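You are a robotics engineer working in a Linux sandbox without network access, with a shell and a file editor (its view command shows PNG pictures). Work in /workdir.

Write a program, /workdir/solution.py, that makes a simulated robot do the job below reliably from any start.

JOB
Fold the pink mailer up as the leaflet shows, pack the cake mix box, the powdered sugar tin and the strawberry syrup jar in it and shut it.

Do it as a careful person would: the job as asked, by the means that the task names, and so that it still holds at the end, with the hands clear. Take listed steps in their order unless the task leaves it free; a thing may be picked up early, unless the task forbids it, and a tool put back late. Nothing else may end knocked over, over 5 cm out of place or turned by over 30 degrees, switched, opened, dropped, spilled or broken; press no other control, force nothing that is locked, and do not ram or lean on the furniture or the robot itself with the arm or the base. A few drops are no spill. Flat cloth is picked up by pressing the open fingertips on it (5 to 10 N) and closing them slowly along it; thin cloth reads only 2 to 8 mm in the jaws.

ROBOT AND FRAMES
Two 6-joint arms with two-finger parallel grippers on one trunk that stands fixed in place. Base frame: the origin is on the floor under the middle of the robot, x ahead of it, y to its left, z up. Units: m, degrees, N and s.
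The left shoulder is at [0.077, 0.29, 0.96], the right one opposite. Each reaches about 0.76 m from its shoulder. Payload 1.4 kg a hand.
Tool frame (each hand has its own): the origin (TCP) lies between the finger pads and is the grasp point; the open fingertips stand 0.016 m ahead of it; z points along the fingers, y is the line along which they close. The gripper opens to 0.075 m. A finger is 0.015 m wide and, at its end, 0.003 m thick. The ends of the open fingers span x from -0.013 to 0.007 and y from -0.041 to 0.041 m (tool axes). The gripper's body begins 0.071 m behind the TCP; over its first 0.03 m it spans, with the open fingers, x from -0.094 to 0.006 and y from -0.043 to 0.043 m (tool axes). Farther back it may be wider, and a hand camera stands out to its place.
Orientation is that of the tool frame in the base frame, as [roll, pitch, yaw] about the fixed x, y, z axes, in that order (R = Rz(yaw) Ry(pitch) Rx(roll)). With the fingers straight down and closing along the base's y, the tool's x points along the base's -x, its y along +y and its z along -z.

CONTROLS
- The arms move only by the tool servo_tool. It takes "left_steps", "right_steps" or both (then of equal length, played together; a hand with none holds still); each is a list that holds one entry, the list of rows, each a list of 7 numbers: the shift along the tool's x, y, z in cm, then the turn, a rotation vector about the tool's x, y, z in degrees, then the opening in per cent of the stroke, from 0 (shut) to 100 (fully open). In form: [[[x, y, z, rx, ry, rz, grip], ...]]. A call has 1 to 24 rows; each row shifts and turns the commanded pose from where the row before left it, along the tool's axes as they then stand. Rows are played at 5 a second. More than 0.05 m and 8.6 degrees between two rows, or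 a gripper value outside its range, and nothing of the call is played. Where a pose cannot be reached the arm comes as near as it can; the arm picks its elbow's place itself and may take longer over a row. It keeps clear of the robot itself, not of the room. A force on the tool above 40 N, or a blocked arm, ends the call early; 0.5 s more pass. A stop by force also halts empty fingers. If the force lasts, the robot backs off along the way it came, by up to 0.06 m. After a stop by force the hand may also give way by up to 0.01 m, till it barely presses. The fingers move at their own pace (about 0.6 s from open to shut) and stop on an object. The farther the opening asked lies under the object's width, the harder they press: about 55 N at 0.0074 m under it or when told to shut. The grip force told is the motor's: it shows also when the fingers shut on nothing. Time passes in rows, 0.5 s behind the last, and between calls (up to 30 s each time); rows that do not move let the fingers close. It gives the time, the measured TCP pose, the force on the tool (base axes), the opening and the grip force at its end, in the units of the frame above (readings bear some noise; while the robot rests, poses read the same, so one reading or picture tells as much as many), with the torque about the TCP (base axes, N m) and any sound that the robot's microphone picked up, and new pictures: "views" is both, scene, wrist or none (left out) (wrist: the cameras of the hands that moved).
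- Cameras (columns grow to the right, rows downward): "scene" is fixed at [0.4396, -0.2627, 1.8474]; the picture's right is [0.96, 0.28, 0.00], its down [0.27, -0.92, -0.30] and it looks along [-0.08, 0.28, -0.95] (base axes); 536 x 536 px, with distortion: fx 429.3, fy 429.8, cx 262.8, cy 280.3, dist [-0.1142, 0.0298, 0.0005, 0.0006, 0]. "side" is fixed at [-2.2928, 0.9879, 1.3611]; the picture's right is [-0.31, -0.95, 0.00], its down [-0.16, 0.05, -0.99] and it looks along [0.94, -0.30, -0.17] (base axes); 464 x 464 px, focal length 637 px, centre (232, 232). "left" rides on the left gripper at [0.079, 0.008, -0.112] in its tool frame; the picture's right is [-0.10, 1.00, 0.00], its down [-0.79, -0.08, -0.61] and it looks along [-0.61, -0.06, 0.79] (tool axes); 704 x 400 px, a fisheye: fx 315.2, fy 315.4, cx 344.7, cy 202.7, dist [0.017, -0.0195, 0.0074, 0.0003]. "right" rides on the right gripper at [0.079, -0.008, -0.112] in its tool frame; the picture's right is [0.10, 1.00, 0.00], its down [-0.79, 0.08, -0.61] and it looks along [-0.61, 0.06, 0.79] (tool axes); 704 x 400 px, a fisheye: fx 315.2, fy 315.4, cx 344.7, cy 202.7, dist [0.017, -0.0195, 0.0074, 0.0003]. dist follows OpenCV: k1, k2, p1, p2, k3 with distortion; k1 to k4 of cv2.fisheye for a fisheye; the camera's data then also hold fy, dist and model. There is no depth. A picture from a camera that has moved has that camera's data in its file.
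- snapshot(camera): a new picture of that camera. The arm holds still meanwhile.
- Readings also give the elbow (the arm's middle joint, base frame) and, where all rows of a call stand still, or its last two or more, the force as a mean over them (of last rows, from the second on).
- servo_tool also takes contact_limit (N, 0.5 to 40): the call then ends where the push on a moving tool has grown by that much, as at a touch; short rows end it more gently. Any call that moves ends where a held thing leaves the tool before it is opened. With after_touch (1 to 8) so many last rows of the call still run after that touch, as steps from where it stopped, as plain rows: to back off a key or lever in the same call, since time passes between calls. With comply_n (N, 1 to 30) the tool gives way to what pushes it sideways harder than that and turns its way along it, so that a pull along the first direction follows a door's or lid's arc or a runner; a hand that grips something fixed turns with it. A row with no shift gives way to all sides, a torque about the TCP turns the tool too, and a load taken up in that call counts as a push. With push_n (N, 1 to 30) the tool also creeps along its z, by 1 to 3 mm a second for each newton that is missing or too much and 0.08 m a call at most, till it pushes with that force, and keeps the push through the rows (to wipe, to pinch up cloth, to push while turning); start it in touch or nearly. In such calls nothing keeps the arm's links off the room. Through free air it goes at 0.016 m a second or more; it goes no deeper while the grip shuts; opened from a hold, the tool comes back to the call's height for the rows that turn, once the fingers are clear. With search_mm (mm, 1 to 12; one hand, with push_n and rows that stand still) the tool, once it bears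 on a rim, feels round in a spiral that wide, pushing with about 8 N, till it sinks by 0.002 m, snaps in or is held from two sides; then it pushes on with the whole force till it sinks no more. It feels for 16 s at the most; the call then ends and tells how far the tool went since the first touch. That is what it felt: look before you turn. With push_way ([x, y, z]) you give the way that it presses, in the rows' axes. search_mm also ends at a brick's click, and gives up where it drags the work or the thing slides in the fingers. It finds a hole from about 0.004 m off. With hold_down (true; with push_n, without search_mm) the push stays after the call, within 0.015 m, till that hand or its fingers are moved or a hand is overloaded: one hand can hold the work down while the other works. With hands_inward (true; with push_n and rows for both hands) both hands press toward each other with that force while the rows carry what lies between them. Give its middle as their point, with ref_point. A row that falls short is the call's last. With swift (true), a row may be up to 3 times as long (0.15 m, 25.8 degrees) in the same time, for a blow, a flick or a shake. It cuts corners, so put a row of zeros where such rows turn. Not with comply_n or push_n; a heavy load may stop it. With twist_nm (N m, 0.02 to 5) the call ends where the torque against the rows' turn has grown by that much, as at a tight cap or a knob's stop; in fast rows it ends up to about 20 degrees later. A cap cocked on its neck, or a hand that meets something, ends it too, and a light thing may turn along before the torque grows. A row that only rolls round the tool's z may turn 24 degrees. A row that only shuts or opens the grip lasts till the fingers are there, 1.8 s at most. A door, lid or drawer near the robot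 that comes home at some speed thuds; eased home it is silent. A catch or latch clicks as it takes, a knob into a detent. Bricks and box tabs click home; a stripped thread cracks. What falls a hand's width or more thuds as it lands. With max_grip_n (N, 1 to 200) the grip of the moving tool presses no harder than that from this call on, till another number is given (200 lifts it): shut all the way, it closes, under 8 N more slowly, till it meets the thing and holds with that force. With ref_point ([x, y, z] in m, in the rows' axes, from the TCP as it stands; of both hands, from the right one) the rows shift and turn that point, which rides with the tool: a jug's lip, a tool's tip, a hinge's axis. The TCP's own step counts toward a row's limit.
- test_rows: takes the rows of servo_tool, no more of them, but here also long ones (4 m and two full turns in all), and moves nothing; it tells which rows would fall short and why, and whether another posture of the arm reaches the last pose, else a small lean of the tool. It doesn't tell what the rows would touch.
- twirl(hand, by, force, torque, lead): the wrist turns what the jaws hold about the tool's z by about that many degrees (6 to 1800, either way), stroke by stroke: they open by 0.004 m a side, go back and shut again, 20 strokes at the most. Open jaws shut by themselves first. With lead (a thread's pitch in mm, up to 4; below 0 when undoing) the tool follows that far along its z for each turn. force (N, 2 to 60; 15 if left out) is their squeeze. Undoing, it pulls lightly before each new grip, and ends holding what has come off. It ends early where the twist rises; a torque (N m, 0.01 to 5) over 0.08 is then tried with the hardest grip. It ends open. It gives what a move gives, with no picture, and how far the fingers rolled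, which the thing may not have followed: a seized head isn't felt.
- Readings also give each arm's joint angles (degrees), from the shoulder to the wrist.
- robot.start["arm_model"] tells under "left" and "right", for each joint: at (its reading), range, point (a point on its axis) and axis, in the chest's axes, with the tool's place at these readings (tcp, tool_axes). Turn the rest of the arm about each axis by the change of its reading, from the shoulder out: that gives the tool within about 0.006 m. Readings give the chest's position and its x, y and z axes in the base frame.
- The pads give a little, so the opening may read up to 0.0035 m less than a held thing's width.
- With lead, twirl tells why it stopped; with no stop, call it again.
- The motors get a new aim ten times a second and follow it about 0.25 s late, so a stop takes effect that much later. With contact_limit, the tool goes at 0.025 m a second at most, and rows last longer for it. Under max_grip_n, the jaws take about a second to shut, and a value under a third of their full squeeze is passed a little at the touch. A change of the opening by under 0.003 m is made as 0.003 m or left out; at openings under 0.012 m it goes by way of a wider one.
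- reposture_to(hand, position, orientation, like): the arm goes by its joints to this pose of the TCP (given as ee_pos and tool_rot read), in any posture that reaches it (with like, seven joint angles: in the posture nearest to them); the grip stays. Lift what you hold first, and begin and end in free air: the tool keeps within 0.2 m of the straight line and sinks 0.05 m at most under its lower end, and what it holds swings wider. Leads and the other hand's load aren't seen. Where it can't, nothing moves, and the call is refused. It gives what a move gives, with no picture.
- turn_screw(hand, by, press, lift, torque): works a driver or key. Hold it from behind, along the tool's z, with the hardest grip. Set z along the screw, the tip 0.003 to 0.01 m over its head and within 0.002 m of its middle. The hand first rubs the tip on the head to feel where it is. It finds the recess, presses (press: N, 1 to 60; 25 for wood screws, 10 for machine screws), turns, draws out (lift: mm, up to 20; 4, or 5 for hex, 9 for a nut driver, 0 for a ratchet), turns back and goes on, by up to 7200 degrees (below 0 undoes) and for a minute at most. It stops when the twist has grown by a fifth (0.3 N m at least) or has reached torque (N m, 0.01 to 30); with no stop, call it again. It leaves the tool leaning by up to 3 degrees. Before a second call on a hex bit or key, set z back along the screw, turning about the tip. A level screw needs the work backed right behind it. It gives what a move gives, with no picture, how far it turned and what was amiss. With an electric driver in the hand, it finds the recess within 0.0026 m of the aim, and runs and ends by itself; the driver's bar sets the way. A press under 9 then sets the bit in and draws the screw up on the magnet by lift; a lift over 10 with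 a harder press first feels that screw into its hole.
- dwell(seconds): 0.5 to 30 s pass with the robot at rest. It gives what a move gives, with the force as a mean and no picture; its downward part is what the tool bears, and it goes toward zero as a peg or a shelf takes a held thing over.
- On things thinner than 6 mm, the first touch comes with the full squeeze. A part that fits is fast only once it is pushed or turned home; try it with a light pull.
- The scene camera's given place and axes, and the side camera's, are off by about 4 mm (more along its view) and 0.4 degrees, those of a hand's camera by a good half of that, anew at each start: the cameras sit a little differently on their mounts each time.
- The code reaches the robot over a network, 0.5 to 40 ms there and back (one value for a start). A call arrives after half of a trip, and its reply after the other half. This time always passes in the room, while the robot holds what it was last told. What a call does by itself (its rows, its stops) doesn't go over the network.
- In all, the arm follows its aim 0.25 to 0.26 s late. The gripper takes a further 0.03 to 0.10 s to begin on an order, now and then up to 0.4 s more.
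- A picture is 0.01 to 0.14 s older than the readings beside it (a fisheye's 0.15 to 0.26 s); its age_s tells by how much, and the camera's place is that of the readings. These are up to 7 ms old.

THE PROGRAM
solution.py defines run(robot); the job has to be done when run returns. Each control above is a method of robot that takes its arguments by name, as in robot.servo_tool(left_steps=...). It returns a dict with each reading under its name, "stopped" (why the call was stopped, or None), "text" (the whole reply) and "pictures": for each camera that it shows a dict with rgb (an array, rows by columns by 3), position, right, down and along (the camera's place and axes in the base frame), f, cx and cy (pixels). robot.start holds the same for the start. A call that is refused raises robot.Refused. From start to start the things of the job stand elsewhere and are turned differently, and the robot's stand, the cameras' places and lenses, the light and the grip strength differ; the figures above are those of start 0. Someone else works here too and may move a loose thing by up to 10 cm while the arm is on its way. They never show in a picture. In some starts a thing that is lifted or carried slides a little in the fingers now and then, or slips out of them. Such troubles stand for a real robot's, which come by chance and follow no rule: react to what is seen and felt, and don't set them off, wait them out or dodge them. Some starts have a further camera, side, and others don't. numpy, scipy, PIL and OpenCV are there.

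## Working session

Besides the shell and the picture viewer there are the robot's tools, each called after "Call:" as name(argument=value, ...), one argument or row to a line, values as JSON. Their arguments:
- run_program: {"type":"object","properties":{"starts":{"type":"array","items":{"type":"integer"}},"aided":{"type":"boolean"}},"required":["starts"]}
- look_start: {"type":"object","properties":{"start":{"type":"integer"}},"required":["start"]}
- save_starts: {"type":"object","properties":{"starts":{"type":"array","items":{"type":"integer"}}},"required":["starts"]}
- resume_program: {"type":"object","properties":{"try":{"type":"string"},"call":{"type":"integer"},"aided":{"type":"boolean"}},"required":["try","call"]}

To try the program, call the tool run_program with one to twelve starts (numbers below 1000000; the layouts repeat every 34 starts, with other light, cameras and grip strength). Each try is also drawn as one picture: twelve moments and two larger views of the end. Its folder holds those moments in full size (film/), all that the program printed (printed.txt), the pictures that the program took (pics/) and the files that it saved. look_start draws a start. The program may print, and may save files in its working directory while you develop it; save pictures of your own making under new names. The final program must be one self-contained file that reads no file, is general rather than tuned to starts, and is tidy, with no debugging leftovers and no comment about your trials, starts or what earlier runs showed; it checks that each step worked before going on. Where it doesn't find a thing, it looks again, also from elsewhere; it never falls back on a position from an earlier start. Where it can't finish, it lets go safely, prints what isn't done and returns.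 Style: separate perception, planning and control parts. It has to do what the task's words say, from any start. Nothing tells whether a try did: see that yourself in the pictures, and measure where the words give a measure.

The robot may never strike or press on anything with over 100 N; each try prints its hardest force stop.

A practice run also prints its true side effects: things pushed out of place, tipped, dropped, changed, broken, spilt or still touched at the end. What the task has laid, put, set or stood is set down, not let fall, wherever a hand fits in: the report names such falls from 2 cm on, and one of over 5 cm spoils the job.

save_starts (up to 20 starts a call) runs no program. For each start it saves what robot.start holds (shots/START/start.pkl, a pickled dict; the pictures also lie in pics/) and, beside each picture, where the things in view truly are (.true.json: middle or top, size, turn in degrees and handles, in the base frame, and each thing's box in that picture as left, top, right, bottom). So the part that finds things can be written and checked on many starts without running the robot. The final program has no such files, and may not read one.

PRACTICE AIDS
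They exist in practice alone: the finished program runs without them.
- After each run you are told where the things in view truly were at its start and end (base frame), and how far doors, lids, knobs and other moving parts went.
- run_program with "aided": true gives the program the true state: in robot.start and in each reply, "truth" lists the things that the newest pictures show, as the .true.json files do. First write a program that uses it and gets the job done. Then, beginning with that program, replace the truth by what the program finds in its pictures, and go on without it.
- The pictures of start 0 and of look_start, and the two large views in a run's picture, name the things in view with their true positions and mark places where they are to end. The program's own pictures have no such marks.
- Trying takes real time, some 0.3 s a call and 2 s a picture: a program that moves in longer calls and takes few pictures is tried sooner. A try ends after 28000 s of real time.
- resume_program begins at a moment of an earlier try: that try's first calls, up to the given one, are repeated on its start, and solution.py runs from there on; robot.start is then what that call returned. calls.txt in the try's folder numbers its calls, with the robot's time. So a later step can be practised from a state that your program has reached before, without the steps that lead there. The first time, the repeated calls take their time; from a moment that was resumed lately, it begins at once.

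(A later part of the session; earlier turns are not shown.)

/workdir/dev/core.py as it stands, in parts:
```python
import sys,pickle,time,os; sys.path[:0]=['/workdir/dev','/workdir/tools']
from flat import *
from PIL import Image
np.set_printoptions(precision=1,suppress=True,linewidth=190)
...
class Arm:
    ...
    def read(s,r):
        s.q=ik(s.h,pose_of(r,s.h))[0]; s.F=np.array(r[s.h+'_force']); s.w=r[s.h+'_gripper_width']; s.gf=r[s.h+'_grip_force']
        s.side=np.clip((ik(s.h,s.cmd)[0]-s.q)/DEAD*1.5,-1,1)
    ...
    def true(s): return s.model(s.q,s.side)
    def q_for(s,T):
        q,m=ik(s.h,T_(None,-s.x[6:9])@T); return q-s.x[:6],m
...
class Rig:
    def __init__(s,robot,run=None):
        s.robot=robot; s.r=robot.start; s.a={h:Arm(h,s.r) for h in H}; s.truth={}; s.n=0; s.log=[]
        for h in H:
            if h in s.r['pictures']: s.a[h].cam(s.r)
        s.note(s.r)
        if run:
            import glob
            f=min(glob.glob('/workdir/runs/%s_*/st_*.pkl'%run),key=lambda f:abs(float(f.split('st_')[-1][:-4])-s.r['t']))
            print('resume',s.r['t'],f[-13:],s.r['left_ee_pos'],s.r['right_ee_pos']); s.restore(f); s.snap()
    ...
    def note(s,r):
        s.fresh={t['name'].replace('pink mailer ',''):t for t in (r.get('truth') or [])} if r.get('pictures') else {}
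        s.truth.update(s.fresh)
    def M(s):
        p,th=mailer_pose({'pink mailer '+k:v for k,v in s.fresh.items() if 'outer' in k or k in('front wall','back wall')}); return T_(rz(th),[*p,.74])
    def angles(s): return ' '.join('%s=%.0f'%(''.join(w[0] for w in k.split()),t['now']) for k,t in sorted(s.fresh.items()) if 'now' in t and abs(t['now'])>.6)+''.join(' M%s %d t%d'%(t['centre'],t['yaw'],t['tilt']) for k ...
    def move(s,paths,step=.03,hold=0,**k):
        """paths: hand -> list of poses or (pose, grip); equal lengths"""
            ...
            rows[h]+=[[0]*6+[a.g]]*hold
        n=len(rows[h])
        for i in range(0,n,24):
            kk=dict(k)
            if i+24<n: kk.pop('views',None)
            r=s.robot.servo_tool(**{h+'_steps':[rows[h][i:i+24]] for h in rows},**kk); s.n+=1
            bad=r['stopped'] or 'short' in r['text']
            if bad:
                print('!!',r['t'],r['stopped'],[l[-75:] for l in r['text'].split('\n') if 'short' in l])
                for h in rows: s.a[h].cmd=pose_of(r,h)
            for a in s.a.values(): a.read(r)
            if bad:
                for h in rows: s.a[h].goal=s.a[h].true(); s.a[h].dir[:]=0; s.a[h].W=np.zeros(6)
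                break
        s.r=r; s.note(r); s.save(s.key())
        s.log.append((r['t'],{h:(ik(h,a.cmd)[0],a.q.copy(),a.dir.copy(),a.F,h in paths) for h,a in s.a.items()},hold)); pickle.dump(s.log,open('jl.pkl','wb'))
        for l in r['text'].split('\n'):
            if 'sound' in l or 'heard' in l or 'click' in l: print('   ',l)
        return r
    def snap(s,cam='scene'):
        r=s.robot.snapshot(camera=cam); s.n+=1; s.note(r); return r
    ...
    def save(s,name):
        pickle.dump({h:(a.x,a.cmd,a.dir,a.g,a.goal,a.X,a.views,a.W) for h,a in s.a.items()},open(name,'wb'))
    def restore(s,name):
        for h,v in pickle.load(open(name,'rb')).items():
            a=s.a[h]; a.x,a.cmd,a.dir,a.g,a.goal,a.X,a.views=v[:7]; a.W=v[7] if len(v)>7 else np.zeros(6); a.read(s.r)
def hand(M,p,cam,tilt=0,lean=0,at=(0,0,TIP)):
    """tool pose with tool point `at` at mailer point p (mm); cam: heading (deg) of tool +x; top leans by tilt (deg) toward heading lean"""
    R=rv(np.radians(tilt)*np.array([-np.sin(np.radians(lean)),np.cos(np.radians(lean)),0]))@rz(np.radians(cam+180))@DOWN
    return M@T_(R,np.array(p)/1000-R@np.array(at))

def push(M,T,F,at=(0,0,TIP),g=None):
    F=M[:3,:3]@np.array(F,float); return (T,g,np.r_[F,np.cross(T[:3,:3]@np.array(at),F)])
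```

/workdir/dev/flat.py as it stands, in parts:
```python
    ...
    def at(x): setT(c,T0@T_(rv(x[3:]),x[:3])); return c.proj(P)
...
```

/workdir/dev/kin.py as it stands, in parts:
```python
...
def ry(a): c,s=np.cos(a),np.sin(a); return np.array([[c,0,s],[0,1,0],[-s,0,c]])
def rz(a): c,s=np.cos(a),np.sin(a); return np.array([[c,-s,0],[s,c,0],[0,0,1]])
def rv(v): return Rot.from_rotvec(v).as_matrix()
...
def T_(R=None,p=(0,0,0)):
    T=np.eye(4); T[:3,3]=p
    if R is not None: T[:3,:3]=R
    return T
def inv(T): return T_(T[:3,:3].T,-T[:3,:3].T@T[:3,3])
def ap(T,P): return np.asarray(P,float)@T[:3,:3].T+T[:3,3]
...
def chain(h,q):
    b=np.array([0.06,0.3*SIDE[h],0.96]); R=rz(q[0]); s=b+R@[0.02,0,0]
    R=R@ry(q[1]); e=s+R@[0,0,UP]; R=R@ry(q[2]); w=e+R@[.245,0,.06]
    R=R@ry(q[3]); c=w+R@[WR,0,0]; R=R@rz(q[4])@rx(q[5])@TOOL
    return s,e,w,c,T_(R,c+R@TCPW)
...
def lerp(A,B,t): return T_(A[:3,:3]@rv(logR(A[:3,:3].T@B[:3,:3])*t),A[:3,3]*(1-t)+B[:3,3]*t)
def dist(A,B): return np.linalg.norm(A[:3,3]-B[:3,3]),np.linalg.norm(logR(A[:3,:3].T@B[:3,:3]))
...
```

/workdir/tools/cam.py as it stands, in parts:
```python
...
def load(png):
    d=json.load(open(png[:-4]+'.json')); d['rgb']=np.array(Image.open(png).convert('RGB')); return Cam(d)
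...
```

Call:
run_program(
  starts=[29],
  aided=true,
)

```text
start 29: the program ran to its end; ended at 96 s after 2202 calls; force stops 0; side effects: none; picture: runs/017_start29/film.png
truly, at the start (base frame, m): pink mailer middle [0.373, -0.021, 0.741], turned -95.0 degrees; cake mix box middle [0.547, -0.507, 0.766], turned -116.0 degrees; pink mailer inside top [0.377, -0.021, 0.743], turned -95.0 degrees; powdered sugar tin middle [0.475, -0.45, 0.766], turned -131.0 degrees; strawberry syrup jar middle [0.388, -0.436, 0.773], turned -119.0 degrees; pink mailer front wall middle [0.271, -0.012, 0.741], turned to 0.0 degrees (shut 90.0, open 0.0); pink mailer right front ear middle [0.261, -0.147, 0.741], turned to -0.0 degrees (shut 90.0, open 0.0); pink mailer right outer wall middle [0.361, -0.166, 0.741], turned to 0.0 degrees (shut 90.0, open 0.0); pink mailer left front ear middle [0.283, 0.122, 0.741], turned to -0.0 degrees (shut 90.0, open 0.0); pink mailer right wall top middle [0.358, -0.205, 0.741], turned to 0.0 degrees (shut 90.0, open 0.0); pink mailer left outer wall middle [0.385, 0.123, 0.741], turned to 0.0 degrees (shut 90.0, open 0.0); pink mailer back wall middle [0.476, -0.03, 0.741], turned to -0.0 degrees (shut 90.0, open 0.0); pink mailer right inner wall middle [0.355, -0.244, 0.741], turned to 0.0 degrees (shut 90.0, open 0.0); pink mailer right back ear middle [0.463, -0.164, 0.741], turned to 0.0 degrees (shut 90.0, open 0.0); pink mailer left wall top middle [0.389, 0.163, 0.741], turned to 0.0 degrees (shut 90.0, open 0.0); pink mailer left back ear middle [0.486, 0.105, 0.741], turned to 0.0 degrees (shut 90.0, open 0.0)
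truly, at the end (base frame, m): pink mailer middle [0.373, -0.021, 0.741], turned -95.0 degrees; cake mix box middle [0.547, -0.507, 0.766], turned -116.0 degrees; pink mailer inside top [0.377, -0.021, 0.743], turned -95.0 degrees; powdered sugar tin middle [0.475, -0.45, 0.766], turned -131.0 degrees; strawberry syrup jar middle [0.388, -0.436, 0.773], turned -119.0 degrees; pink mailer right inner wall middle [0.355, -0.244, 0.741], turned to 0.0 degrees (shut 90.0, open 0.0); pink mailer right wall top middle [0.358, -0.205, 0.741], turned to 0.0 degrees (shut 90.0, open 0.0); pink mailer left inner wall middle [0.392, 0.202, 0.741], turned to 0.0 degrees (shut 90.0, open 0.0); pink mailer right outer wall middle [0.361, -0.166, 0.741], turned to 0.0 degrees (shut 90.0, open 0.0); pink mailer left wall top middle [0.389, 0.163, 0.741], turned to 0.0 degrees (shut 90.0, open 0.0); pink mailer right back ear middle [0.463, -0.164, 0.741], turned to 0.0 degrees (shut 90.0, open 0.0); pink mailer left outer wall middle [0.385, 0.123, 0.741], turned to 0.0 degrees (shut 90.0, open 0.0); pink mailer right front ear middle [0.261, -0.147, 0.741], turned to -0.0 degrees (shut 90.0, open 0.0); pink mailer left front ear middle [0.283, 0.122, 0.741], turned to -0.0 degrees (shut 90.0, open 0.0); pink mailer left back ear middle [0.486, 0.105, 0.741], turned to 0.0 degrees (shut 90.0, open 0.0); pink mailer right lid wing middle [0.567, -0.162, 0.741], turned to 0.0 degrees (shut 90.0, open 0.0)
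truly, parts that move: pink mailer front wall turns from 90 (shut) to 0 (open) degrees: 0 at the start, 0 to 0 on the way, 0 at the end; pink mailer right front ear turns from 90 (shut) to 0 (open) degrees: -0 at the start, -0 to -0 on the way, -0 at the end; pink mailer right outer wall turns from 90 (shut) to 0 (open) degrees: 0 at the start, 0 to 0 on the way, 0 at the end; pink mailer left front ear turns from 90 (shut) to 0 (open) degrees: -0 at the start, -0 to -0 on the way, -0 at the end; pink mailer right wall top turns from 90 (shut) to 0 (open) degrees: 0 at the start, 0 to 0 on the way, 0 at the end; pink mailer left outer wall turns from 90 (shut) to 0 (open) degrees: 0 at the start, 0 to 0 on the way, 0 at the end; pink mailer back wall turns from 90 (shut) to 0 (open) degrees: -0 at the start, -0 to -0 on the way, -0 at the end; pink mailer right inner wall turns from 90 (shut) to 0 (open) degrees: 0 at the start, 0 to 0 on the way, 0 at the end
```

```bash
cd /workdir; python3 - <<'E'
import pickle,re,collections
o=pickle.load(open('runs/017_start29/col.pkl','rb'))
c=collections.Counter(re.sub(r'short by.*?\)',')',x[4])[:200] for x in o)
for k,v in c.most_common(14): print(v,k)
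E
```

```text
1030 right hand would fall short: row 2 (row 2: the arm would meet the other arm; )
510 right hand would fall short: row 2 (row 2: the arm would meet the robot's body; )
321 right hand would fall short: row 1, 2 (row 1: the arm would meet the robot's body; )
250 every row is in reach
15 right hand would fall short: row 2 (row 2: joint 6 at its end (1 is at the shoulder); )
12 right hand would fall short: row 1 (row 1: the arm would meet the robot's body; )
11 left hand would fall short: row 1 (row 1: the arm would meet the other arm; )
right hand would fall short: row 1 (row 1: the arm would meet the other arm; )
10 left hand would fall short: row 1, 2 (row 1: the arm would meet the robot's body; )
right hand would fall short: row 2 (row 2: the arm would meet the other arm; )
10 left hand would fall short: row 1 (row 1: the arm would meet the other arm; )
right hand would fall short: row 1 (row 1: the arm would meet the robot's body; )
9 left hand would fall short: row 1, 2 (row 1: the arm would meet the other arm; )
right hand would fall short: row 2 (row 2: the arm would meet the other arm; )
5 left hand would fall short: row 1, 2 (row 1: the arm would meet the other arm; )
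right hand would fall short: row 1, 2 (row 1: the arm would meet the other arm; )
4 left hand would fall short: row 1, 2 (row 1: the arm would meet the robot's body; )
right hand would fall short: row 1, 2 (row 1: the arm would meet the robot's body; )
2 left hand would fall short: row 1, 2 (row 1: the arm would meet the other arm; )
right hand would fall short: row 1 (row 1: the arm would meet the robot's body; )
2 right hand would fall short: row 1, 2 (row 1: the arm would meet the other arm; )
```

```bash
cd /workdir; cat > tools/fitcol.py <<'E'
import sys,pickle,re; sys.path[:0]=['/workdir/dev','/workdir/tools']
from core import *
o=pickle.load(open('runs/017_start29/col.pkl','rb'))
AA=[];BB=[]
for gr,A,B,C,t in o:
    if not t.startswith('right hand would fall short: row 2 (') or 'meet' not in t: continue
    d=float(re.search(r'short by ([\d.]+)',t)[1]); L=dist(B,C)[0]
    if d>L-.003: continue
    X=lerp(C,B,d/L)
    def fr(h,T):
        s,e,w,c,T=chain(h,ik(h,T)[0]); return np.array([s,e,w,c]),T
    (AA if 'other' in t else BB).append((gr,fr('left',A),fr('right',X)))
print(len(AA),len(BB))
def pack(S,i): return np.array([s[i][0] for s in S]),np.array([s[i][1] for s in S]),np.array([s[0] for s in S])/100*.0375
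def spheres(P,p,sg):
    J,T,w=P; n=len(J); p=p/1000
    loc=[];rad=[]
    def add(x,y,z,r,wy=0,sym=True):
        for s in ((1,-1) if sym else (1,)): loc.append(np.c_[np.full(n,x),s*(y+wy*w),np.full(n,z)]); rad.append(r)
    add(p[0],p[1]*sg,p[2],p[3],sym=False)
    add(p[4],0,p[5],p[6],sym=False); add(p[7],0,p[8],p[9],sym=False)
    for k in range(10,len(p)-5,4): add(*p[k:k+4],wy=1 if k<26 else 0)
    X=np.einsum('nij,knj->nki',T[:,:3,:3],np.array(loc))+T[:,None,:3,3]
    ex=[J[:,3],J[:,2],(J[:,2]+J[:,3])/2]+[J[:,2]+(J[:,1]-J[:,2])*f for f in(.2,.4,.6,.8,1)]
    return np.concatenate([X,np.stack(ex,1)],1),np.r_[rad,p[-5],p[-4],p[-3],[p[-2]]*4,p[-1]]
p0=np.array([79,8,-112,22, -44,-120,40, 25,-115,15,  -3,3,6,10, -12,8,-30,18, -10,10,-55,18, -65,10,-55,18,  -10,30,-78,18, -78,30,-78,18,  38,38,36,35,40.])
PL,PR,PB=pack(AA,1),pack(AA,2),pack(BB,2)
def f(x,parts=False):
    p=x[:len(p0)]; a,ra=spheres(PL,p,1); b,rb=spheres(PR,p,-1)
    D=np.linalg.norm(a[:,:,None]-b[:,None],axis=-1)-ra[:,None]-rb
    c,rc=spheres(PB,p,-1); bx,z0,z1=x[-3:]/1000
    dx=c[...,0]-bx; dz=np.maximum(z0-c[...,2],c[...,2]-z1); E=np.where(np.maximum(dx,dz)>0,np.hypot(np.maximum(dx,0),np.maximum(dz,0)),np.maximum(dx,dz))-rc
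    r1=D.min((1,2))*1000; r2=E.min(1)*1000
    if parts: return r1,r2,D,E
    return np.r_[r1,r2,(x-x0)/6]
x0=np.r_[p0,135,860,930]
s=least_squares(f,x0,loss='soft_l1',f_scale=2,max_nfev=60); r1,r2,D,E=f(s.x,True)
print(s.x[:10],s.x[10:-8].reshape(-1,4),s.x[-8:],sep='\n')
for r in(r1,r2): print(np.percentile(r,[1,5,25,50,75,95,99]))
print(np.bincount(D.min(2).argmin(1)),np.bincount(E.argmin(1)))
E
python3 tools/fitcol.py
```

```text
1029 504
[110.7   8.  -83.4  11.5 -10.7 -74.1   8.9  38.8 -67.2  11.6]
[[   2.5   30.4   38.6   10.4]
 [ -11.6   16.5  -17.5    8.3]
 [   4.4   80.7  -35.1    9.9]
 [-123.    42.7    9.5   13.8]
 [  34.5   25.2   -4.2    8.5]
 [ -80.8   43.8  -75.7   11.1]]
[ 30.9  36.6  67.9  24.7  40.  326.5 841.4 829.6]
[-30.6 -16.3  -5.1  -0.1   6.1  17.6  33.4]
[-13.8  -5.1  -2.2  -0.2   3.2   9.2  14.6]
[ 51  25  42  26  39  34  50  24  59  61  76  36  40  46  73   0   0 346   0   1] [19 30 47 46 53 28 23 44 36 30 29 33 29 26 16  0  0 15]
```

```bash
cd /workdir; sed -i 's/^s=least_squares.*/r1,r2,D,E=f(x0,True)\nif len(sys.argv)>1: exec(open(sys.argv[1]).read()); sys.exit()\n&/' tools/fitcol.py; cat > /tmp/a.py <<'E'
for r in(r1,r2): print(np.percentile(r,[1,5,25,50,75,95,99]))
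ds=np.array([float(re.search(r'short by ([\d.]+)',t[4])[1]) for t in o if t[4].startswith('right hand would fall short: row 2 (')]); print(np.percentile(ds*1000,[1,5,25,50,75,95,99]))
print([t[4][60:150] for t in o[:8]])
c,rc=spheres(PB,p0,-1)
for i in range(14): print(round(r2[i]),'tcp',PB[1][i][:3,3]*1000,'cam',c[i,0]*1000,'c',PB[0][i][3]*1000,'w',PB[0][i][2]*1000,'e',PB[0][i][1]*1000)
E
python3 tools/fitcol.py /tmp/a.py
```

```text
1029 504
[-33.9 -27.4 -15.9   0.1  23.1  53.2  69.9]
[-53.8 -43.8 -24.    1.3  23.5  40.1  51.1]
[  8.6  27.   91.  124.5 175.  243.  273.4]
["t the robot's body; short by 0.19 m and 0.0 degrees; no clear posture reaches the last pos", '', "meet the robot's body; short by 0.006 m and 1.0 degrees; another posture of the arm reache", 't the other arm; short by 0.21 m and 0.0 degrees; another posture of the arm reaches the l', "t the robot's body; short by 0.15 m and 0.0 degrees; no clear posture reaches the last pos", 't the other arm; short by 0.173 m and 0.0 degrees; another posture of the arm reaches the ', '', 't the other arm; short by 0.182 m and 0.0 degrees; another posture of the arm reaches the ']
18 tcp [ 268.5 -259.3  762.3] cam [ 174.8 -244.8  861.6] c [ 203.9 -116.4  833. ] w [219.7 -96.3 902.5] e [ 186.2 -139.1 1148.8]
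28 tcp [229.9 -54.9 775.8] cam [ 257.8 -129.2  887.8] c [218.6 -12.4 942.1] w [ 218.6  -12.4 1016.1] e [ 131.  -171.2 1191.4]
13 tcp [187.4 -98.5 791.2] cam [ 211.5 -177.5  900.8] c [207.8 -54.9 956.3] w [ 210.3  -50.7 1030.1] e [ 117.7 -204.3 1207.5]
27 tcp [284.9  15.3 762.2] cam [184.   13.5 855.2] c [293.2   6.8 933.8] w [ 286.7   -1.7 1007. ] e [ 169.7 -155.6 1169. ]
-19 tcp [ 207.9 -148.7  807.7] cam [ 138.3 -143.4  926. ] c [ 208.2 -257.6  940.9] w [ 187.1 -263.6 1011.6] e [  54.5 -301.6 1222.7]
23 tcp [ 214.8 -205.7  836.6] cam [ 229.4 -211.9  972.9] c [ 217.1 -342.2  941.1] w [ 236.5 -347.5 1012.3] e [ 102.5 -311.4 1222.9]
6 tcp [169.5  -6.6 870.6] cam [107.2  45.7 981.2] c [ 192.5  -42.1 1037.4] w [ 191.5  -44.1 1111.3] e [  87.6 -246.2 1220.9]
-5 tcp [ 139.3 -213.7  896.8] cam [  78.  -246.4 1015.2] c [ 193.7 -314.6 1025.1] w [ 206.6 -316.  1097.9] e [ -21.  -291.1 1203.7]
8 tcp [ 171.3 -131.2  884.7] cam [ 125.6 -236.4  960.1] c [ 250.7 -221.3 1007.9] w [ 247.9 -222.5 1081.8] e [  54.5 -302.3 1222.7]
-6 tcp [ 206.7 -196.   879.4] cam [ 122.8 -151.9  978.7] c [ 137.5 -281.7 1011.6] w [  98.4 -290.9 1073.7] e [-146.9 -348.8 1084.9]
2 tcp [ 176.2 -262.   860.7] cam [ 152.1 -215.9  987.7] c [ 199.2 -105.1  927.3] w [231.4 -60.1 976.4] e [ 150.3 -173.6 1186.6]
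12 tcp [ 186.  -243.3  808.2] cam [ 169.  -223.   942.9] c [ 208.6 -351.7  939.8] w [ 224.4 -357.2 1011.9] e [  94.8 -312.1 1223.5]
-20 tcp [ 139.9 -183.7  882. ] cam [ 127.5 -269.1  988.8] c [ 138.7 -149.9 1050.7] w [ 136.1 -154.9 1124.4] e [  25.3 -366.1 1206.4]
-11 tcp [ 167.8 -141.5  865.1] cam [ 164.4 -215.5  980.7] c [ 154.2  -90.  1028.6] w [ 154.4  -89.6 1102.6] e [  63.8 -291.5 1223.8]
```

```bash
cd /workdir; cat > /tmp/a.py <<'E'
im=np.full((500,1800,3),255,np.uint8)
J,T,w=PB
for k,P in enumerate([T[:,:3,3],np.einsum('nij,j->ni',T[:,:3,:3],[.079,-.008,-.112])+T[:,:3,3],np.einsum('nij,j->ni',T[:,:3,:3],[-.044,0,-.08])+T[:,:3,3],J[:,3],J[:,2]]):
    for p in P: cv2.circle(im,(int(k*360+p[0]*1000),int((1.2-p[2])*1000)),2,(int(np.clip(-p[1]*800,0,255)),0,int(np.clip(255+p[1]*800,0,255))),-1)
    cv2.rectangle(im,(k*360,280),(k*360+130,320),(0,160,0))
# other arm's points in the left tool frame
im2=np.full((500,1800,3),255,np.uint8)
for k,loc in enumerate([[0,0,0],[.079,-.008,-.112],[-.044,0,-.08]]):
    P=np.einsum('nij,j->ni',PR[1][:,:3,:3],loc)+PR[1][:,:3,3]; Q=np.einsum('nji,nj->ni',PL[1][:,:3,:3],P-PL[1][:,:3,3])
    for p in Q:
        if abs(p[1])<.04: cv2.circle(im2,(int(k*600+300+p[0]*1000),int(350+p[2]*1000)),2,(0,0,0),-1)
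    for p in [[0,0,0],[.079,-.008,-.112],[-.044,0,-.08],[-.044,0,-.166]]: cv2.circle(im2,(int(k*600+300+p[0]*1000),int(350+p[2]*1000)),5,(255,0,0),-1)
Image.fromarray(np.vstack([im,im2])).resize((1260,700)).save('v/m.png')
E
python3 tools/fitcol.py /tmp/a.py
```

```text
1029 504
```

View /workdir/v/m.png

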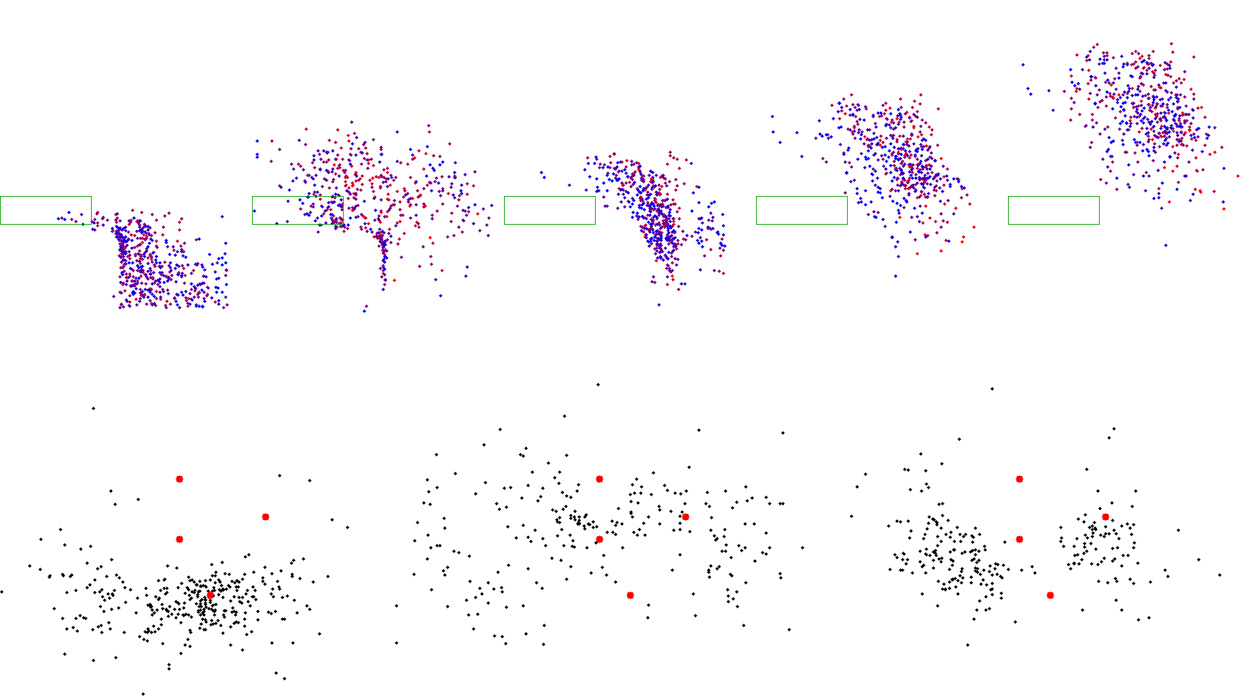

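```bash
cd /workdir; cat > /tmp/a.py <<'E'
a,ra=spheres(PL,p0,1); b,rb=spheres(PR,p0,-1)
D=np.linalg.norm(a[:,:,None]-b[:,None],axis=-1)*1000
names='cam mot stalk t t f f g g h h b b k k c w cw f1 f2 f3 f4 e'.split()
for i in (0,1,2,3,5,9,11,13,15,16,18,20): print('%5s'%names[i],np.array([np.percentile(D[:,i,j],.3) for j in (0,1,2,3,5,9,11,13,15,16,18,20)]).round())
E
python3 tools/fitcol.py /tmp/a.py
```

```text
1029 504
  cam [ 26.  26.  22.  76.  49.  36.  21.  27.  46.  73. 101. 170.]
  mot [ 28.  83.  44.  82.  61.  36.  52.  43. 101. 124. 138. 180.]
stalk [ 27.  47.  26.  70.  53.  27.  22.  19.  70. 104. 129. 192.]
    t [ 61.  84.  76.  16.  21.  36.  49.  43. 111. 175. 201. 263.]
    f [ 41.  74.  57.  19.  18.  24.  34.  32.  92. 158. 179. 230.]
    h [ 30.  38.  25.  33.  24.  17.  22.  20.  68. 116. 135. 199.]
    b [ 29.  63.  39.  46.  35.  32.  30.  29.  83. 131. 137. 197.]
    k [ 26.  41.  14.  52.  29.  16.  24.  21.  62.  99. 127. 172.]
    c [ 50. 102.  63. 107.  92.  66.  84.  62.  96. 119. 124. 142.]
    w [ 84. 123. 106. 170. 152. 107. 127. 102. 108.  96.  81.  88.]
   f1 [114. 134. 129. 200. 167. 124. 143. 114. 121.  90. 101. 104.]
   f3 [171. 153. 182. 242. 210. 170. 175. 145. 129.  88. 100. 146.]
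```

```bash
cd /workdir; cat > /tmp/a.py <<'E'
for cam in (0,1):
  def f(x,parts=False):
    p=x[:len(p0)]; a,ra=spheres(PL,p,1); b,rb=spheres(PR,p,-1)
    D=np.linalg.norm(a[:,:,None]-b[:,None],axis=-1)-ra[:,None]-rb-x[-1]/1000
    D[:,2]=1;D[:,:,2]=1
    if not cam: D[:,0]=1;D[:,:,0]=1
    c,rc=spheres(PB,p,-1); bx,z1=x[-3:-1]/1000
    dx=c[...,0]-bx; dz=c[...,2]-z1; E=np.where(np.maximum(dx,dz)>0,np.hypot(np.maximum(dx,0),np.maximum(dz,0)),np.maximum(dx,dz))-rc; E[:,2]=1
    r1=D.min((1,2))*1000; r2=E.min(1)*1000
    if parts: return r1,r2,D,E
    return np.r_[r1,r2,(x-x0)/2]
  x0=np.r_[p0,165,860,35]
  s=least_squares(f,x0,loss='soft_l1',f_scale=3,max_nfev=25); r1,r2,D,E=f(s.x,True)
  print(s.x[:10],s.x[10:-8].reshape(-1,4),s.x[-8:],sep='\n')
  for r in(r1,r2): print(np.percentile(r,[1,5,25,50,75,95,99]))
  print(np.bincount(D.min(2).argmin(1)),np.bincount(E.argmin(1)))
E
sed -i 's/np.r_\[rad,p\[-5\],p\[-4\],p\[-3\],\[p\[-2\]\]\*4,p\[-1\]\]/np.r_[rad,p[-5],p[-4],p[-3],[p[-2]]*4,p[-1]]/; s/for k in range(10,len(p)-5,4)/for k in range(10,len(p)-5,4)/' tools/fitcol.py; python3 tools/fitcol.py /tmp/a.py
```

```text
1029 504
[  89.8    7.7 -120.8   27.   -55.1 -399.5   -5.8   25.  -115.    15. ]
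[[   4.4   12.9   10.5   14.2]
 [  12.4   54.6  -50.5   -4.9]
 [  37.5   -4.6  -29.9   -5. ]
 [-130.9   48.4  -10.   -23. ]
 [ 144.5   47.7 -133.5  -29.9]
 [-121.5  107.4  -56.2  -32.9]]
[ 68.   41.3  68.   33.   82.9 147.8 857.   -0.2]
[-33.5 -17.3  -6.4  -0.1   7.1  21.9  38.6]
[-23.3 -13.2  -4.2  -0.1   4.5  15.2  45.9]
[  0  11   0  32  61   4  14   1   5  10   6  17  45  11  10 527   0 268   0   2   1   0   4] [ 71   0   0 106  60  59  46  17  20  41   5   8   7  29   6  29]
[ 117.1   13.5  -98.3    8.4  -76.2 -455.9    5.8   25.  -115.    15. ]
[[ -1.5  -0.2  10.4  22.3]
 [  1.3  30.1 -55.8  13.5]
 [ 92.4 129.1 -69.4 -73.8]
 [-59.2 154.3   0.2 -82.9]
 [-13.4  18.9 -76.5  31.3]
 [-95.5  55.5 -40.2   6.2]]
[ 79.6  71.9  36.1  14.4  79.3 152.9 848.2 -22.7]
[-34.4 -21.7  -7.1  -0.2   7.9  22.3  42.5]
[-33.8 -15.4  -3.7  -0.2   5.2  18.4  49.7]
[ 87  11   0   5  21   4  19   0   1   0   0  13  32  33  34 705  60   0   0   0   0   0   4] [ 78   0   0 100  97  47  35  12   7   8   3   6   4  61   8  38]
```

```bash
cd /workdir; python3 - <<'E'
import sys,pickle; sys.path[:0]=['/workdir/dev','/workdir/tools']
from core import *
for t,d,h in pickle.load(open('runs/017_start29/jl.pkl','rb')):
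    for h,v in d.items(): print(h,np.degrees(v[0]-v[1]),dist(fk(h,v[0]),fk(h,v[1])))
o=pickle.load(open('runs/017_start29/col.pkl','rb'))
import re,collections
print(collections.Counter(re.search(r'and ([\d.]+) deg',t[4])[1] for t in o if t[4].startswith('right hand would fall short: row 2 (')).most_common(8))
E
```

```text
left [ 0.2  1.1  0.4 -0.5  0.6  0.6] (np.float64(0.008369006039241775), np.float64(0.022009478280083893))
right [-0.2  0.8 -0.9 -0.7  0.5  0.2] (np.float64(0.007151501343592373), np.float64(0.017032628766585695))
left [ 0.1  0.8 -0.  -0.2  0.4  0.6] (np.float64(0.004783953462968003), np.float64(0.015854719038423386))
right [-0.2  0.6 -0.3 -0.5  0.4 -0. ] (np.float64(0.003785140976085267), np.float64(0.008264716722214162))
[('0.0', 1554), ('1.0', 3), ('2.0', 1)]
```

```bash
cd /workdir; cat > /tmp/a.py <<'E'
J,T,w=PB
X,Y,Z=np.meshgrid(np.arange(-200,200,4),np.arange(-160,161,4),np.arange(-260,60,4),indexing='ij'); G=np.stack([X,Y,Z],-1).reshape(-1,3).astype(np.float32)/1000
rows=[]
for sel in (w==0,w>0):
    cnt=np.zeros(len(G))
    for t in T[sel]:
        P=ap(t,G); cnt+=(P[:,0]<.15)&(P[:,2]<.86)&(P[:,2]>.7)&(P[:,0]>0)
    V=(cnt<2).reshape(X.shape)
    ims=[V.sum(1).T,V[:,40].T*40,V.sum(0).T,V[:,:,45].T*40,V[:,:,38].T*40]
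    ims=[np.pad(np.clip((i>0)*80+i*3,0,255).astype(np.uint8),((0,81-i.shape[0]),(0,1))) for i in ims]
    im=cv2.resize(np.hstack(ims),None,fx=3,fy=3,interpolation=0); im=np.dstack([im]*3)
    for o_ in (0,303):
      for p in [[0,0],[79,-112],[-44,-80],[-44,-166]]: cv2.circle(im,(o_+int((p[0]+200)*.75),int((p[1]+260)*.75)),3,(255,0,0),-1)
    rows.append(im)
Image.fromarray(np.vstack(rows)).save('v/m.png')
E
python3 tools/fitcol.py /tmp/a.py
```

```text
1029 504
```

View /workdir/v/m.png

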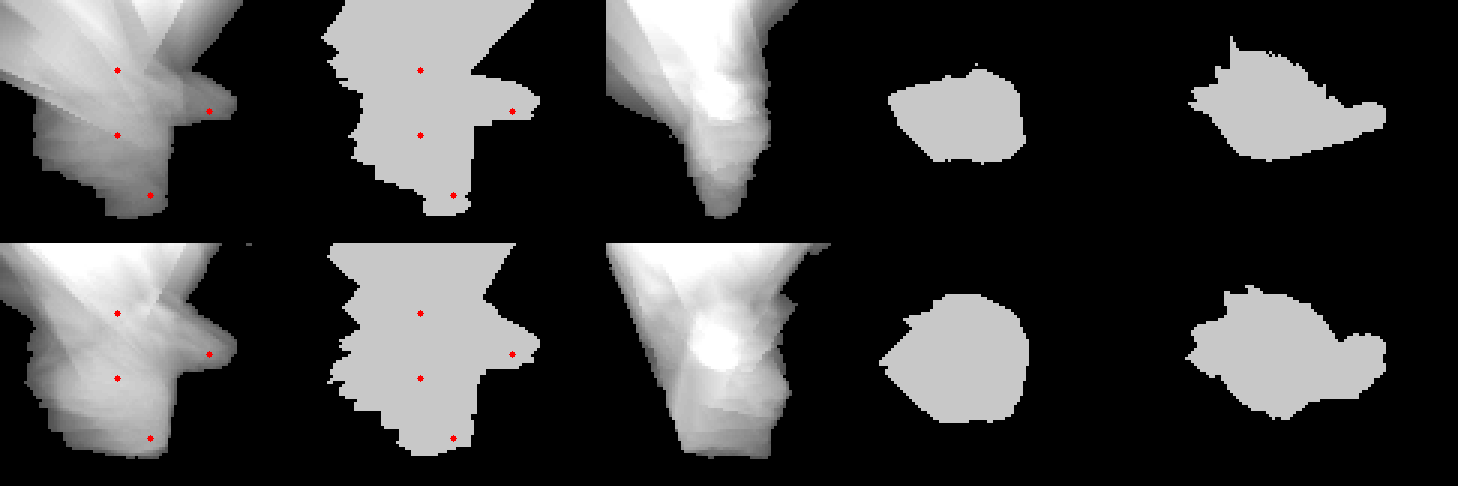

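```bash
cd /workdir; cat > /tmp/a.py <<'E'
def frames(P,h):
    J,T,w=P; F=[]
    for j,t in zip(J,T):
        q=ik(h,t)[0]; R3=rz(q[0])@ry(q[1]+q[2]); R4=R3@ry(q[3]); R5=R4@rz(q[4])
        F.append([t,T_(R5,j[3]),T_(R4,j[2]),T_(R3,j[2])])
    return np.array(F),w
FL,FR=frames(PL,'left'),frames(PR,'right')
# frame,x,y,z,r,finger sign
S0=np.array([[0,85,0,-120,22,0],[0,30,0,-120,10,0],[0,-44,0,-115,36,0],[0,-44,35,-80,22,0],[0,-44,-35,-80,22,0]]+[[0,x,s*y,z,r,s] for s in(1,-1) for x,y,z,r in[(-3,2,10,6),(-14,7,-22,14),(-12,16,-55,18),(-70,16,-55,18)]]+
 [[1,0,0,0,35,0],[1,0,0,30,25,0],[1,0,0,-30,25,0],[2,0,0,0,35,0],[2,0,30,0,25,0],[2,0,-30,0,25,0],[2,70,0,40,25,0],[2,70,0,-40,25,0],[3,-50,0,0,32,0],[3,-100,0,0,32,0],[3,-160,0,0,32,0],[3,-240,0,-40,40,0]],float)
def sp(F,S):
    Fm,w=F; L=np.repeat(S[None,:,1:4]/1000,len(w),0); L[...,1]+=w[:,None]*S0[:,5]
    G=Fm[:,S0[:,0].astype(int)]; return np.einsum('nkij,nkj->nki',G[...,:3,:3],L)+G[...,:3,3]
def f(x,parts=False):
    S=S0.copy(); S[:,1:5]+=x[:-1].reshape(-1,4); a,b=sp(FL,S),sp(FR,S)
    D=np.sqrt(((a*a).sum(2)[:,:,None]+(b*b).sum(2)[:,None]-2*a@b.transpose(0,2,1)))*1000-S[:,4,None]-S[:,4]-20-x[-1]
    r=D.min((1,2))
    return (r,D,S) if parts else np.r_[r,x/3]
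x=np.zeros(len(S0)*4+1); r=f(x,1)[0]; print(np.percentile(r,[1,5,25,50,75,95,99]))
s=least_squares(f,x,loss='soft_l1',f_scale=3,max_nfev=30); r,D,S=f(s.x,1); print(np.percentile(r,[1,5,25,50,75,95,99]),s.x[-1]); print(np.c_[S,np.bincount(D.min(2).argmin(1),minlength=len(S))].round().astype(int).tolist())
E
python3 tools/fitcol.py /tmp/a.py
```

```text
1029 504
[-58.2 -47.9 -33.9 -19.3   2.7  21.2  39.4]
[-10.8  -7.3  -3.   -0.1   2.9   8.6  13.3] -28.09709066327193
[[0, 92, 0, -122, 15, 0, 89], [0, 36, 6, -115, 13, 0, 22], [0, -39, -9, -143, 23, 0, 10], [0, -57, 41, -101, 16, 0, 21], [0, -61, -50, -90, 10, 0, 23], [0, -10, 9, 11, 9, 1, 5], [0, -6, 13, -24, 11, 1, 9], [0, -13, 30, -62, 13, 1, 11], [0, -93, 27, -62, 12, 1, 36], [0, 1, -1, -5, 8, -1, 9], [0, -18, -11, -24, 9, -1, 9], [0, -9, -17, -63, 14, -1, 18], [0, -94, -17, -60, 14, -1, 41], [1, 3, 1, 5, 38, 0, 54], [1, 0, 0, 30, 25, 0, 0], [1, -18, 1, -23, 19, 0, 1], [2, 0, 0, 0, 35, 0, 0], [2, 10, 1, 3, 54, 0, 89], [2, -7, -32, 10, 28, 0, 24], [2, 71, 0, 66, 41, 0, 528], [2, 38, -13, -28, 23, 0, 11], [3, -51, 0, -8, 40, 0, 8], [3, -103, 1, -12, 32, 0, 3], [3, -148, 14, -8, 34, 0, 0], [3, -328, -433, -84, 146, 0, 8]]
```

```bash
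cd /workdir
cat > dev/body.py <<'E'
from kin import *
# link (0 tool,1 link5,2 link4,3 forearm), x,y,z,r (mm), finger side
SPH=np.array([[0,92,0,-122,16,0],[0,36,0,-115,13,0],[0,-42,0,-135,30,0],[0,-59,45,-95,14,0],[0,-59,-45,-95,14,0]]+[[0,x,s*y,z,r,s] for s in(1,-1) for x,y,z,r in[(-4,4,4,8),(-12,12,-24,10),(-11,24,-62,14),(-93,22,-61,13)]]+
 [[1,0,0,0,38,0],[2,10,0,0,54,0],[2,71,0,66,41,0],[3,-50,0,-8,40,0],[3,-100,0,-10,33,0],[3,-160,0,-10,34,0],[3,-245,0,-60,45,0]],float)
RAD=SPH[:,4]/1000; LK=SPH[:,0].astype(int)
def spheres(h,q,w=0):
    s,e,wr,c,T=chain(h,q); R3=rz(q[0])@ry(q[1]+q[2]); R4=R3@ry(q[3])
    F=np.array([T,T_(R4@rz(q[4]),c),T_(R4,wr),T_(R3,wr)])[LK]; L=SPH[:,1:4]/1000; L[:,1]+=w/2*SPH[:,5]
    return np.einsum('kij,kj->ki',F[:,:3,:3],L)+F[:,:3,3]
def gap_arms(a,b): return (np.linalg.norm(a[:,None]-b,axis=-1)-RAD[:,None]-RAD).min()
def gap_plate(a):
    dx,dz=a[:,0]-.16,a[:,2]-.868
    return (np.where(np.maximum(dx,dz)>0,np.hypot(np.maximum(dx,0),np.maximum(dz,0)),np.maximum(dx,dz))-RAD).min()
# mailer: name -> parent, point on hinge, outward direction, outline (flat, mm)
def mirror(P): return [(-x,y) for x,y in P[::-1]]
def sym(P): return P+mirror(P)
PAN={'base':(None,None,None,[(108,-66.5),(108,66.5),(-108,66.5),(-108,-66.5)]),
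 'fw':('base',(0,-66.5),(0,-1),[(0,-128.5),(7,-131),(11,-139.2),(105,-139.2),(105,-66.5),(-105,-66.5),(-105,-139.2),(-11,-139.2),(-7,-131)]),
 'bw':('base',(0,66.5),(0,1),sym([(105,66.5),(105,139.4)])),
 'l':('bw',(0,139.4),(0,1),sym([(97,139.4),(97,269.5)])),
 'f':('l',(0,269.5),(0,1),sym([(92,269.5),(92,320),(88,330),(78,336)]))}
for s,n in((1,'r'),(-1,'l')):
    m=(lambda P:P) if s>0 else mirror
    PAN[n+'fe']=('fw',(s*105,0),(s,0),m([(105,-137.5),(141,-135.5),(167,-121),(167,-74),(164,-70),(105,-70)]))
    PAN[n+'be']=('bw',(s*105,0),(s,0),m([(105,70),(164,70),(167,74),(167,121),(141,135.5),(105,137.5)]))
    PAN[n+'ow']=('base',(s*108.2,0),(s,0),m([(108.2,-66.8),(181.3,-66.8),(181.3,66.8),(108.2,66.8)]))
    PAN[n+'wt']=(n+'ow',(s*181.3,0),(s,0),m([(181.3,-66.8),(188,-63),(188,63),(181.3,66.8)]))
    PAN[n+'iw']=(n+'wt',(s*188,0),(s,0),m([(188,-63),(259,-60),(259,-46),(262,-44),(262,-24),(259,-22),(259,22),(262,24),(262,44),(259,46),(259,60),(188,63)]))
    PAN[n+'lw']=('l',(s*97,0),(s,0),m([(97,141),(117,149),(133,159.5),(146,174),(161,197),(161,240),(97,262)]))
def frames(ang):
    F={}
    for n,(par,p,d,_) in PAN.items():
        if par is None: F[n]=np.eye(4); continue
        R=rv(np.radians(ang.get(n,0))*np.array([d[1],-d[0],0.])); p=np.array([*p,1.5])/1000
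        F[n]=F[par]@T_(R,p-R@p)
    return F
E
python3 - <<'E'
import re
s=open('/workdir/dev/core.py').read()
s=s.replace("from flat import *","from flat import *\nfrom body import *")
s=s.replace("s.robot=robot; s.r=robot.start;","sys.stdout=open('log.txt','w',buffering=1); s.robot=robot; s.r=robot.start;")
s=s.replace("for t in (r.get('truth') or [])} if r.get('pictures') else {}","for t in (r.get('truth') or [])}")
s=s.replace("        rows={}\n","""        rows={}; n=len(seq[h])
        for i in range(n):
            S=[spheres(h,s.a[h].q_for(seq[h][i][0])[0],seq[h][i][1]*.00075) if h in seq else spheres(h,s.a[h].q,s.a[h].w) for h in H]
            gp=[gap_arms(*S)]+[gap_plate(x) for x in S]
            if min(gp)<-.004: print('  gap',i,n,np.array(gp)*1000); break
""")
s=s.replace("""        for l in r['text'].split('\\n'):
            if 'sound' in l or 'heard' in l or 'click' in l: print('   ',l)
""","").replace("            for a in s.a.values(): a.read(r)\n","""            for a in s.a.values(): a.read(r)
            for l in r['text'].split('\\n'):
                if 'sound' in l or 'heard' in l or 'click' in l: print('   ',l)
""")
s+='''
def tip(y=0): return (-.003,y,TIP)
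FA_,FB_=tip(.0375),tip(-.0375)
def rep(g,M,tag,**at):
    o=''
    for h,p in at.items():
        a=g.a['left' if h=='L' else 'right']; o+=' %s%s F%s w%.1f'%(h,ap(inv(M)@a.true(),p)*1000,a.F@M[:3,:3],a.w*1000)
    print('%.1f c%d'%(g.r['t'],g.n),tag,o,'|',g.angles())
'''
open('/workdir/dev/core.py','w').write(s)
E
cat > solution.py <<'E'
import sys; sys.path.insert(0,'/workdir/dev')
from core import *
def run(robot):
    g=Rig(robot); g.restore('/workdir/dev/s29a.pkl'); M=T_(rz(np.radians(-95)),[.3733,-.0212,.74]); L,R=g.a['left'],g.a['right']
    g.move({'left':hand(M,(-260,-50,150),-130),'right':(hand(M,(260,-50,150),-50),100)},hold=1); g.snap()
    # camera heading 0: tool y along mailer -y ... A = finger nearer the crease
    T=hand(M,(0,0,0),0); sA=np.sign((inv(M)@T)[1,1]); A,B=tip(sA*.0375),tip(-sA*.0375)
    P=lambda y,z,t: hand(M,(45,y,z),0,t,90,A)
    g.move({'right':[P(-70,60,-2),P(-70,12,-2)]},hold=2); rep(g,M,'above',R=B)
    g.move({'right':[P(-70,3,-2),push(M,P(-70,3,-2),(0,0,-8),tip(sA*.02))]},step=.005,hold=2); rep(g,M,'down',R=A); rep(g,M,'down',R=B)
    g.move({'right':[push(M,P(-70,3,-2),(0,0,-8),tip(sA*.03),g=80)]},hold=8,max_grip_n=6); rep(g,M,'shut',R=B)
    for t in (3,10,20,30,40,50):
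        g.move({'right':[push(M,P(-70,3,t),(0,0,-10),tip(sA*.0375))]},step=.008,hold=1); rep(g,M,'t%d'%t,R=B)
    g.snap()
    g.move({'right':[push(M,P(-70,3,10),(0,0,-10),A),push(M,P(-70,3,10),(0,0,-10),A,100)]},step=.02,hold=3); rep(g,M,'back',R=B)
    g.move({'right':[P(-70,80,10)]},step=.02,hold=3); rep(g,M,'up',R=B)
E
```

```text
(no output)
```

Call:
resume_program(
  try="005_start29",
  call=7,
  aided=true,
)

```text
start 29: the program crashed; ended at 42 s after 10 calls; force stops 0; side effects: kit box front is still touched; picture: runs/018_start29/film.png
truly, at the start (base frame, m): pink mailer middle [0.373, -0.021, 0.741], turned -95.0 degrees; cake mix box middle [0.547, -0.507, 0.766], turned -116.0 degrees; pink mailer inside top [0.377, -0.021, 0.743], turned -95.0 degrees; powdered sugar tin middle [0.475, -0.45, 0.766], turned -131.0 degrees; strawberry syrup jar middle [0.388, -0.436, 0.773], turned -119.0 degrees; pink mailer front wall middle [0.271, -0.012, 0.741], turned to 0.0 degrees (shut 90.0, open 0.0); pink mailer right front ear middle [0.261, -0.147, 0.741], turned to -0.0 degrees (shut 90.0, open 0.0); pink mailer right outer wall middle [0.361, -0.166, 0.741], turned to 0.0 degrees (shut 90.0, open 0.0); pink mailer left front ear middle [0.283, 0.122, 0.741], turned to -0.0 degrees (shut 90.0, open 0.0); pink mailer right wall top middle [0.358, -0.205, 0.741], turned to 0.0 degrees (shut 90.0, open 0.0); pink mailer left outer wall middle [0.385, 0.123, 0.741], turned to 0.0 degrees (shut 90.0, open 0.0); pink mailer back wall middle [0.476, -0.03, 0.741], turned to -0.0 degrees (shut 90.0, open 0.0); pink mailer right inner wall middle [0.355, -0.244, 0.741], turned to 0.0 degrees (shut 90.0, open 0.0); pink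 mailer right back ear middle [0.463, -0.164, 0.741], turned to 0.0 degrees (shut 90.0, open 0.0); pink mailer left wall top middle [0.389, 0.163, 0.741], turned to 0.0 degrees (shut 90.0, open 0.0); pink mailer left back ear middle [0.486, 0.105, 0.741], turned to 0.0 degrees (shut 90.0, open 0.0)
truly, at the end (base frame, m): pink mailer middle [0.37, -0.021, 0.742], turned -95.0 degrees; cake mix box middle [0.547, -0.507, 0.766], turned -116.0 degrees; pink mailer inside top [0.374, -0.021, 0.743], turned -95.0 degrees; powdered sugar tin middle [0.475, -0.45, 0.766], turned -131.0 degrees; strawberry syrup jar middle [0.388, -0.436, 0.773], turned -119.0 degrees; pink mailer front wall middle [0.268, -0.012, 0.742], turned to 0.2 degrees (shut 90.0, open 0.0); pink mailer right front ear middle [0.257, -0.146, 0.742], turned to 0.0 degrees (shut 90.0, open 0.0); pink mailer right outer wall middle [0.358, -0.165, 0.742], turned to 0.0 degrees (shut 90.0, open 0.0); pink mailer right wall top middle [0.354, -0.205, 0.742], turned to -0.0 degrees (shut 90.0, open 0.0); pink mailer left inner wall middle [0.39, 0.203, 0.742], turned to -0.0 degrees (shut 90.0, open 0.0); pink mailer left wall top middle [0.386, 0.164, 0.742], turned to -0.0 degrees (shut 90.0, open 0.0); pink mailer left front ear middle [0.281, 0.123, 0.742], turned to 0.0 degrees (shut 90.0, open 0.0); pink mailer right inner wall middle [0.351, -0.244, 0.742], turned to -0.0 degrees (shut 90.0, open 0.0); pink mailer back wall middle [0.473, -0.029, 0.742], turned to -0.2 degrees (shut 90.0, open 0.0); pink mailer left outer wall middle [0.383, 0.124, 0.742], turned to 0.0 degrees (shut 90.0, open 0.0); pink mailer right back ear middle [0.46, -0.164, 0.742], turned to 0.0 degrees (shut 90.0, open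 0.0)
truly, parts that move: pink mailer front wall turns from 90 (shut) to 0 (open) degrees: 0 at the start, 0 to 12.2 on the way, 0.2 at the end; pink mailer right front ear turns from 90 (shut) to 0 (open) degrees: -0 at the start, -0 to -0 on the way, 0 at the end; pink mailer right outer wall turns from 90 (shut) to 0 (open) degrees: 0 at the start, 0 to 0 on the way, 0 at the end; pink mailer left front ear turns from 90 (shut) to 0 (open) degrees: -0 at the start, -0 to -0 on the way, 0 at the end; pink mailer right wall top turns from 90 (shut) to 0 (open) degrees: 0 at the start, 0 to 0 on the way, -0 at the end; pink mailer left outer wall turns from 90 (shut) to 0 (open) degrees: 0 at the start, 0 to 0 on the way, 0 at the end; pink mailer back wall turns from 90 (shut) to 0 (open) degrees: -0 at the start, -0.2 to -0 on the way, -0.2 at the end; pink mailer right inner wall turns from 90 (shut) to 0 (open) degrees: 0 at the start, 0 to 0 on the way, -0 at the end
Traceback (most recent call last):
  File "solution.py", line 13, in run
    g.move({'right':[push(M,P(-70,3,t),(0,0,-10),tip(sA*.0375))]},step=.008,hold=1); rep(g,M,'t%d'%t,R=B)
    ~~~~~~^^^^^^^^^^^^^^^^^^^^^^^^^^^^^^^^^^^^^^^^^^^^^^^^^^^^^^^^^^^^^^^^^^^^^^^^^
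  File "/workdir/dev/core.py", line 81, in move
    if worst<-.03: raise Exception(('unreachable',h,round(worst,2),np.degrees(q)))
                   ^^^^^^^^^^^^^^^^^^^^^^^^^^^^^^^^^^^^^^^^^^^^^^^^^^^^^^^^^^^^^^^
Exception: ('unreachable', 'right', np.float64(-0.17), array([ 35.3,  74.6, -40.1, 100.8,  32.2, -65.7]))
```

```bash
cd /workdir; cat $(ls -d runs/* | tail -1)/log.txt
```

```text
28.2 c3 above  R[  47.3 -152.9    4.7] F[0.7 0.3 0.4] w74.8 |  M[0.373, -0.021, 0.741] -95 t0
30.4 c4 down  R[ 46.9 -76.1   3.4] F[ 0.4 -3.5 12.1] w74.8 |  M[0.373, -0.021, 0.742] -95 t0
30.4 c4 down  R[  47.9 -151.1    1.2] F[ 0.4 -3.5 12.1] w74.8 |  M[0.373, -0.021, 0.742] -95 t0
32.7 c5 shut  R[  47.8 -149.8    0.8] F[ 0.2 -1.5 13.7] w63.8 |  M[0.371, -0.021, 0.742] -95 t0
34.1 c6 t3  R[  47.8 -150.3    8.2] F[ 0.5 -2.5 12.9] w63.6 | fw=5 M[0.371, -0.021, 0.742] -95 t0
35.6 c7 t10  R[  47.6 -148.2   17.9] F[ 0.5 -2.8 12.5] w63.6 | fw=12 M[0.371, -0.021, 0.741] -95 t0
37.9 c8 t20  R[  44.7 -142.7   28.4] F[ 1.5 -2.1 10. ] w58.3 |  M[0.37, -0.021, 0.742] -95 t0
40.2 c9 t30  R[  44.3 -139.    40.1] F[ 0.7 -1.9  9.5] w60.7 |  M[0.37, -0.021, 0.742] -95 t0
41.9 c10 t40  R[  44.5 -131.3   50.1] F[ 1.6 -4.2 10.5] w60.5 |  M[0.37, -0.021, 0.742] -95 t0
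```

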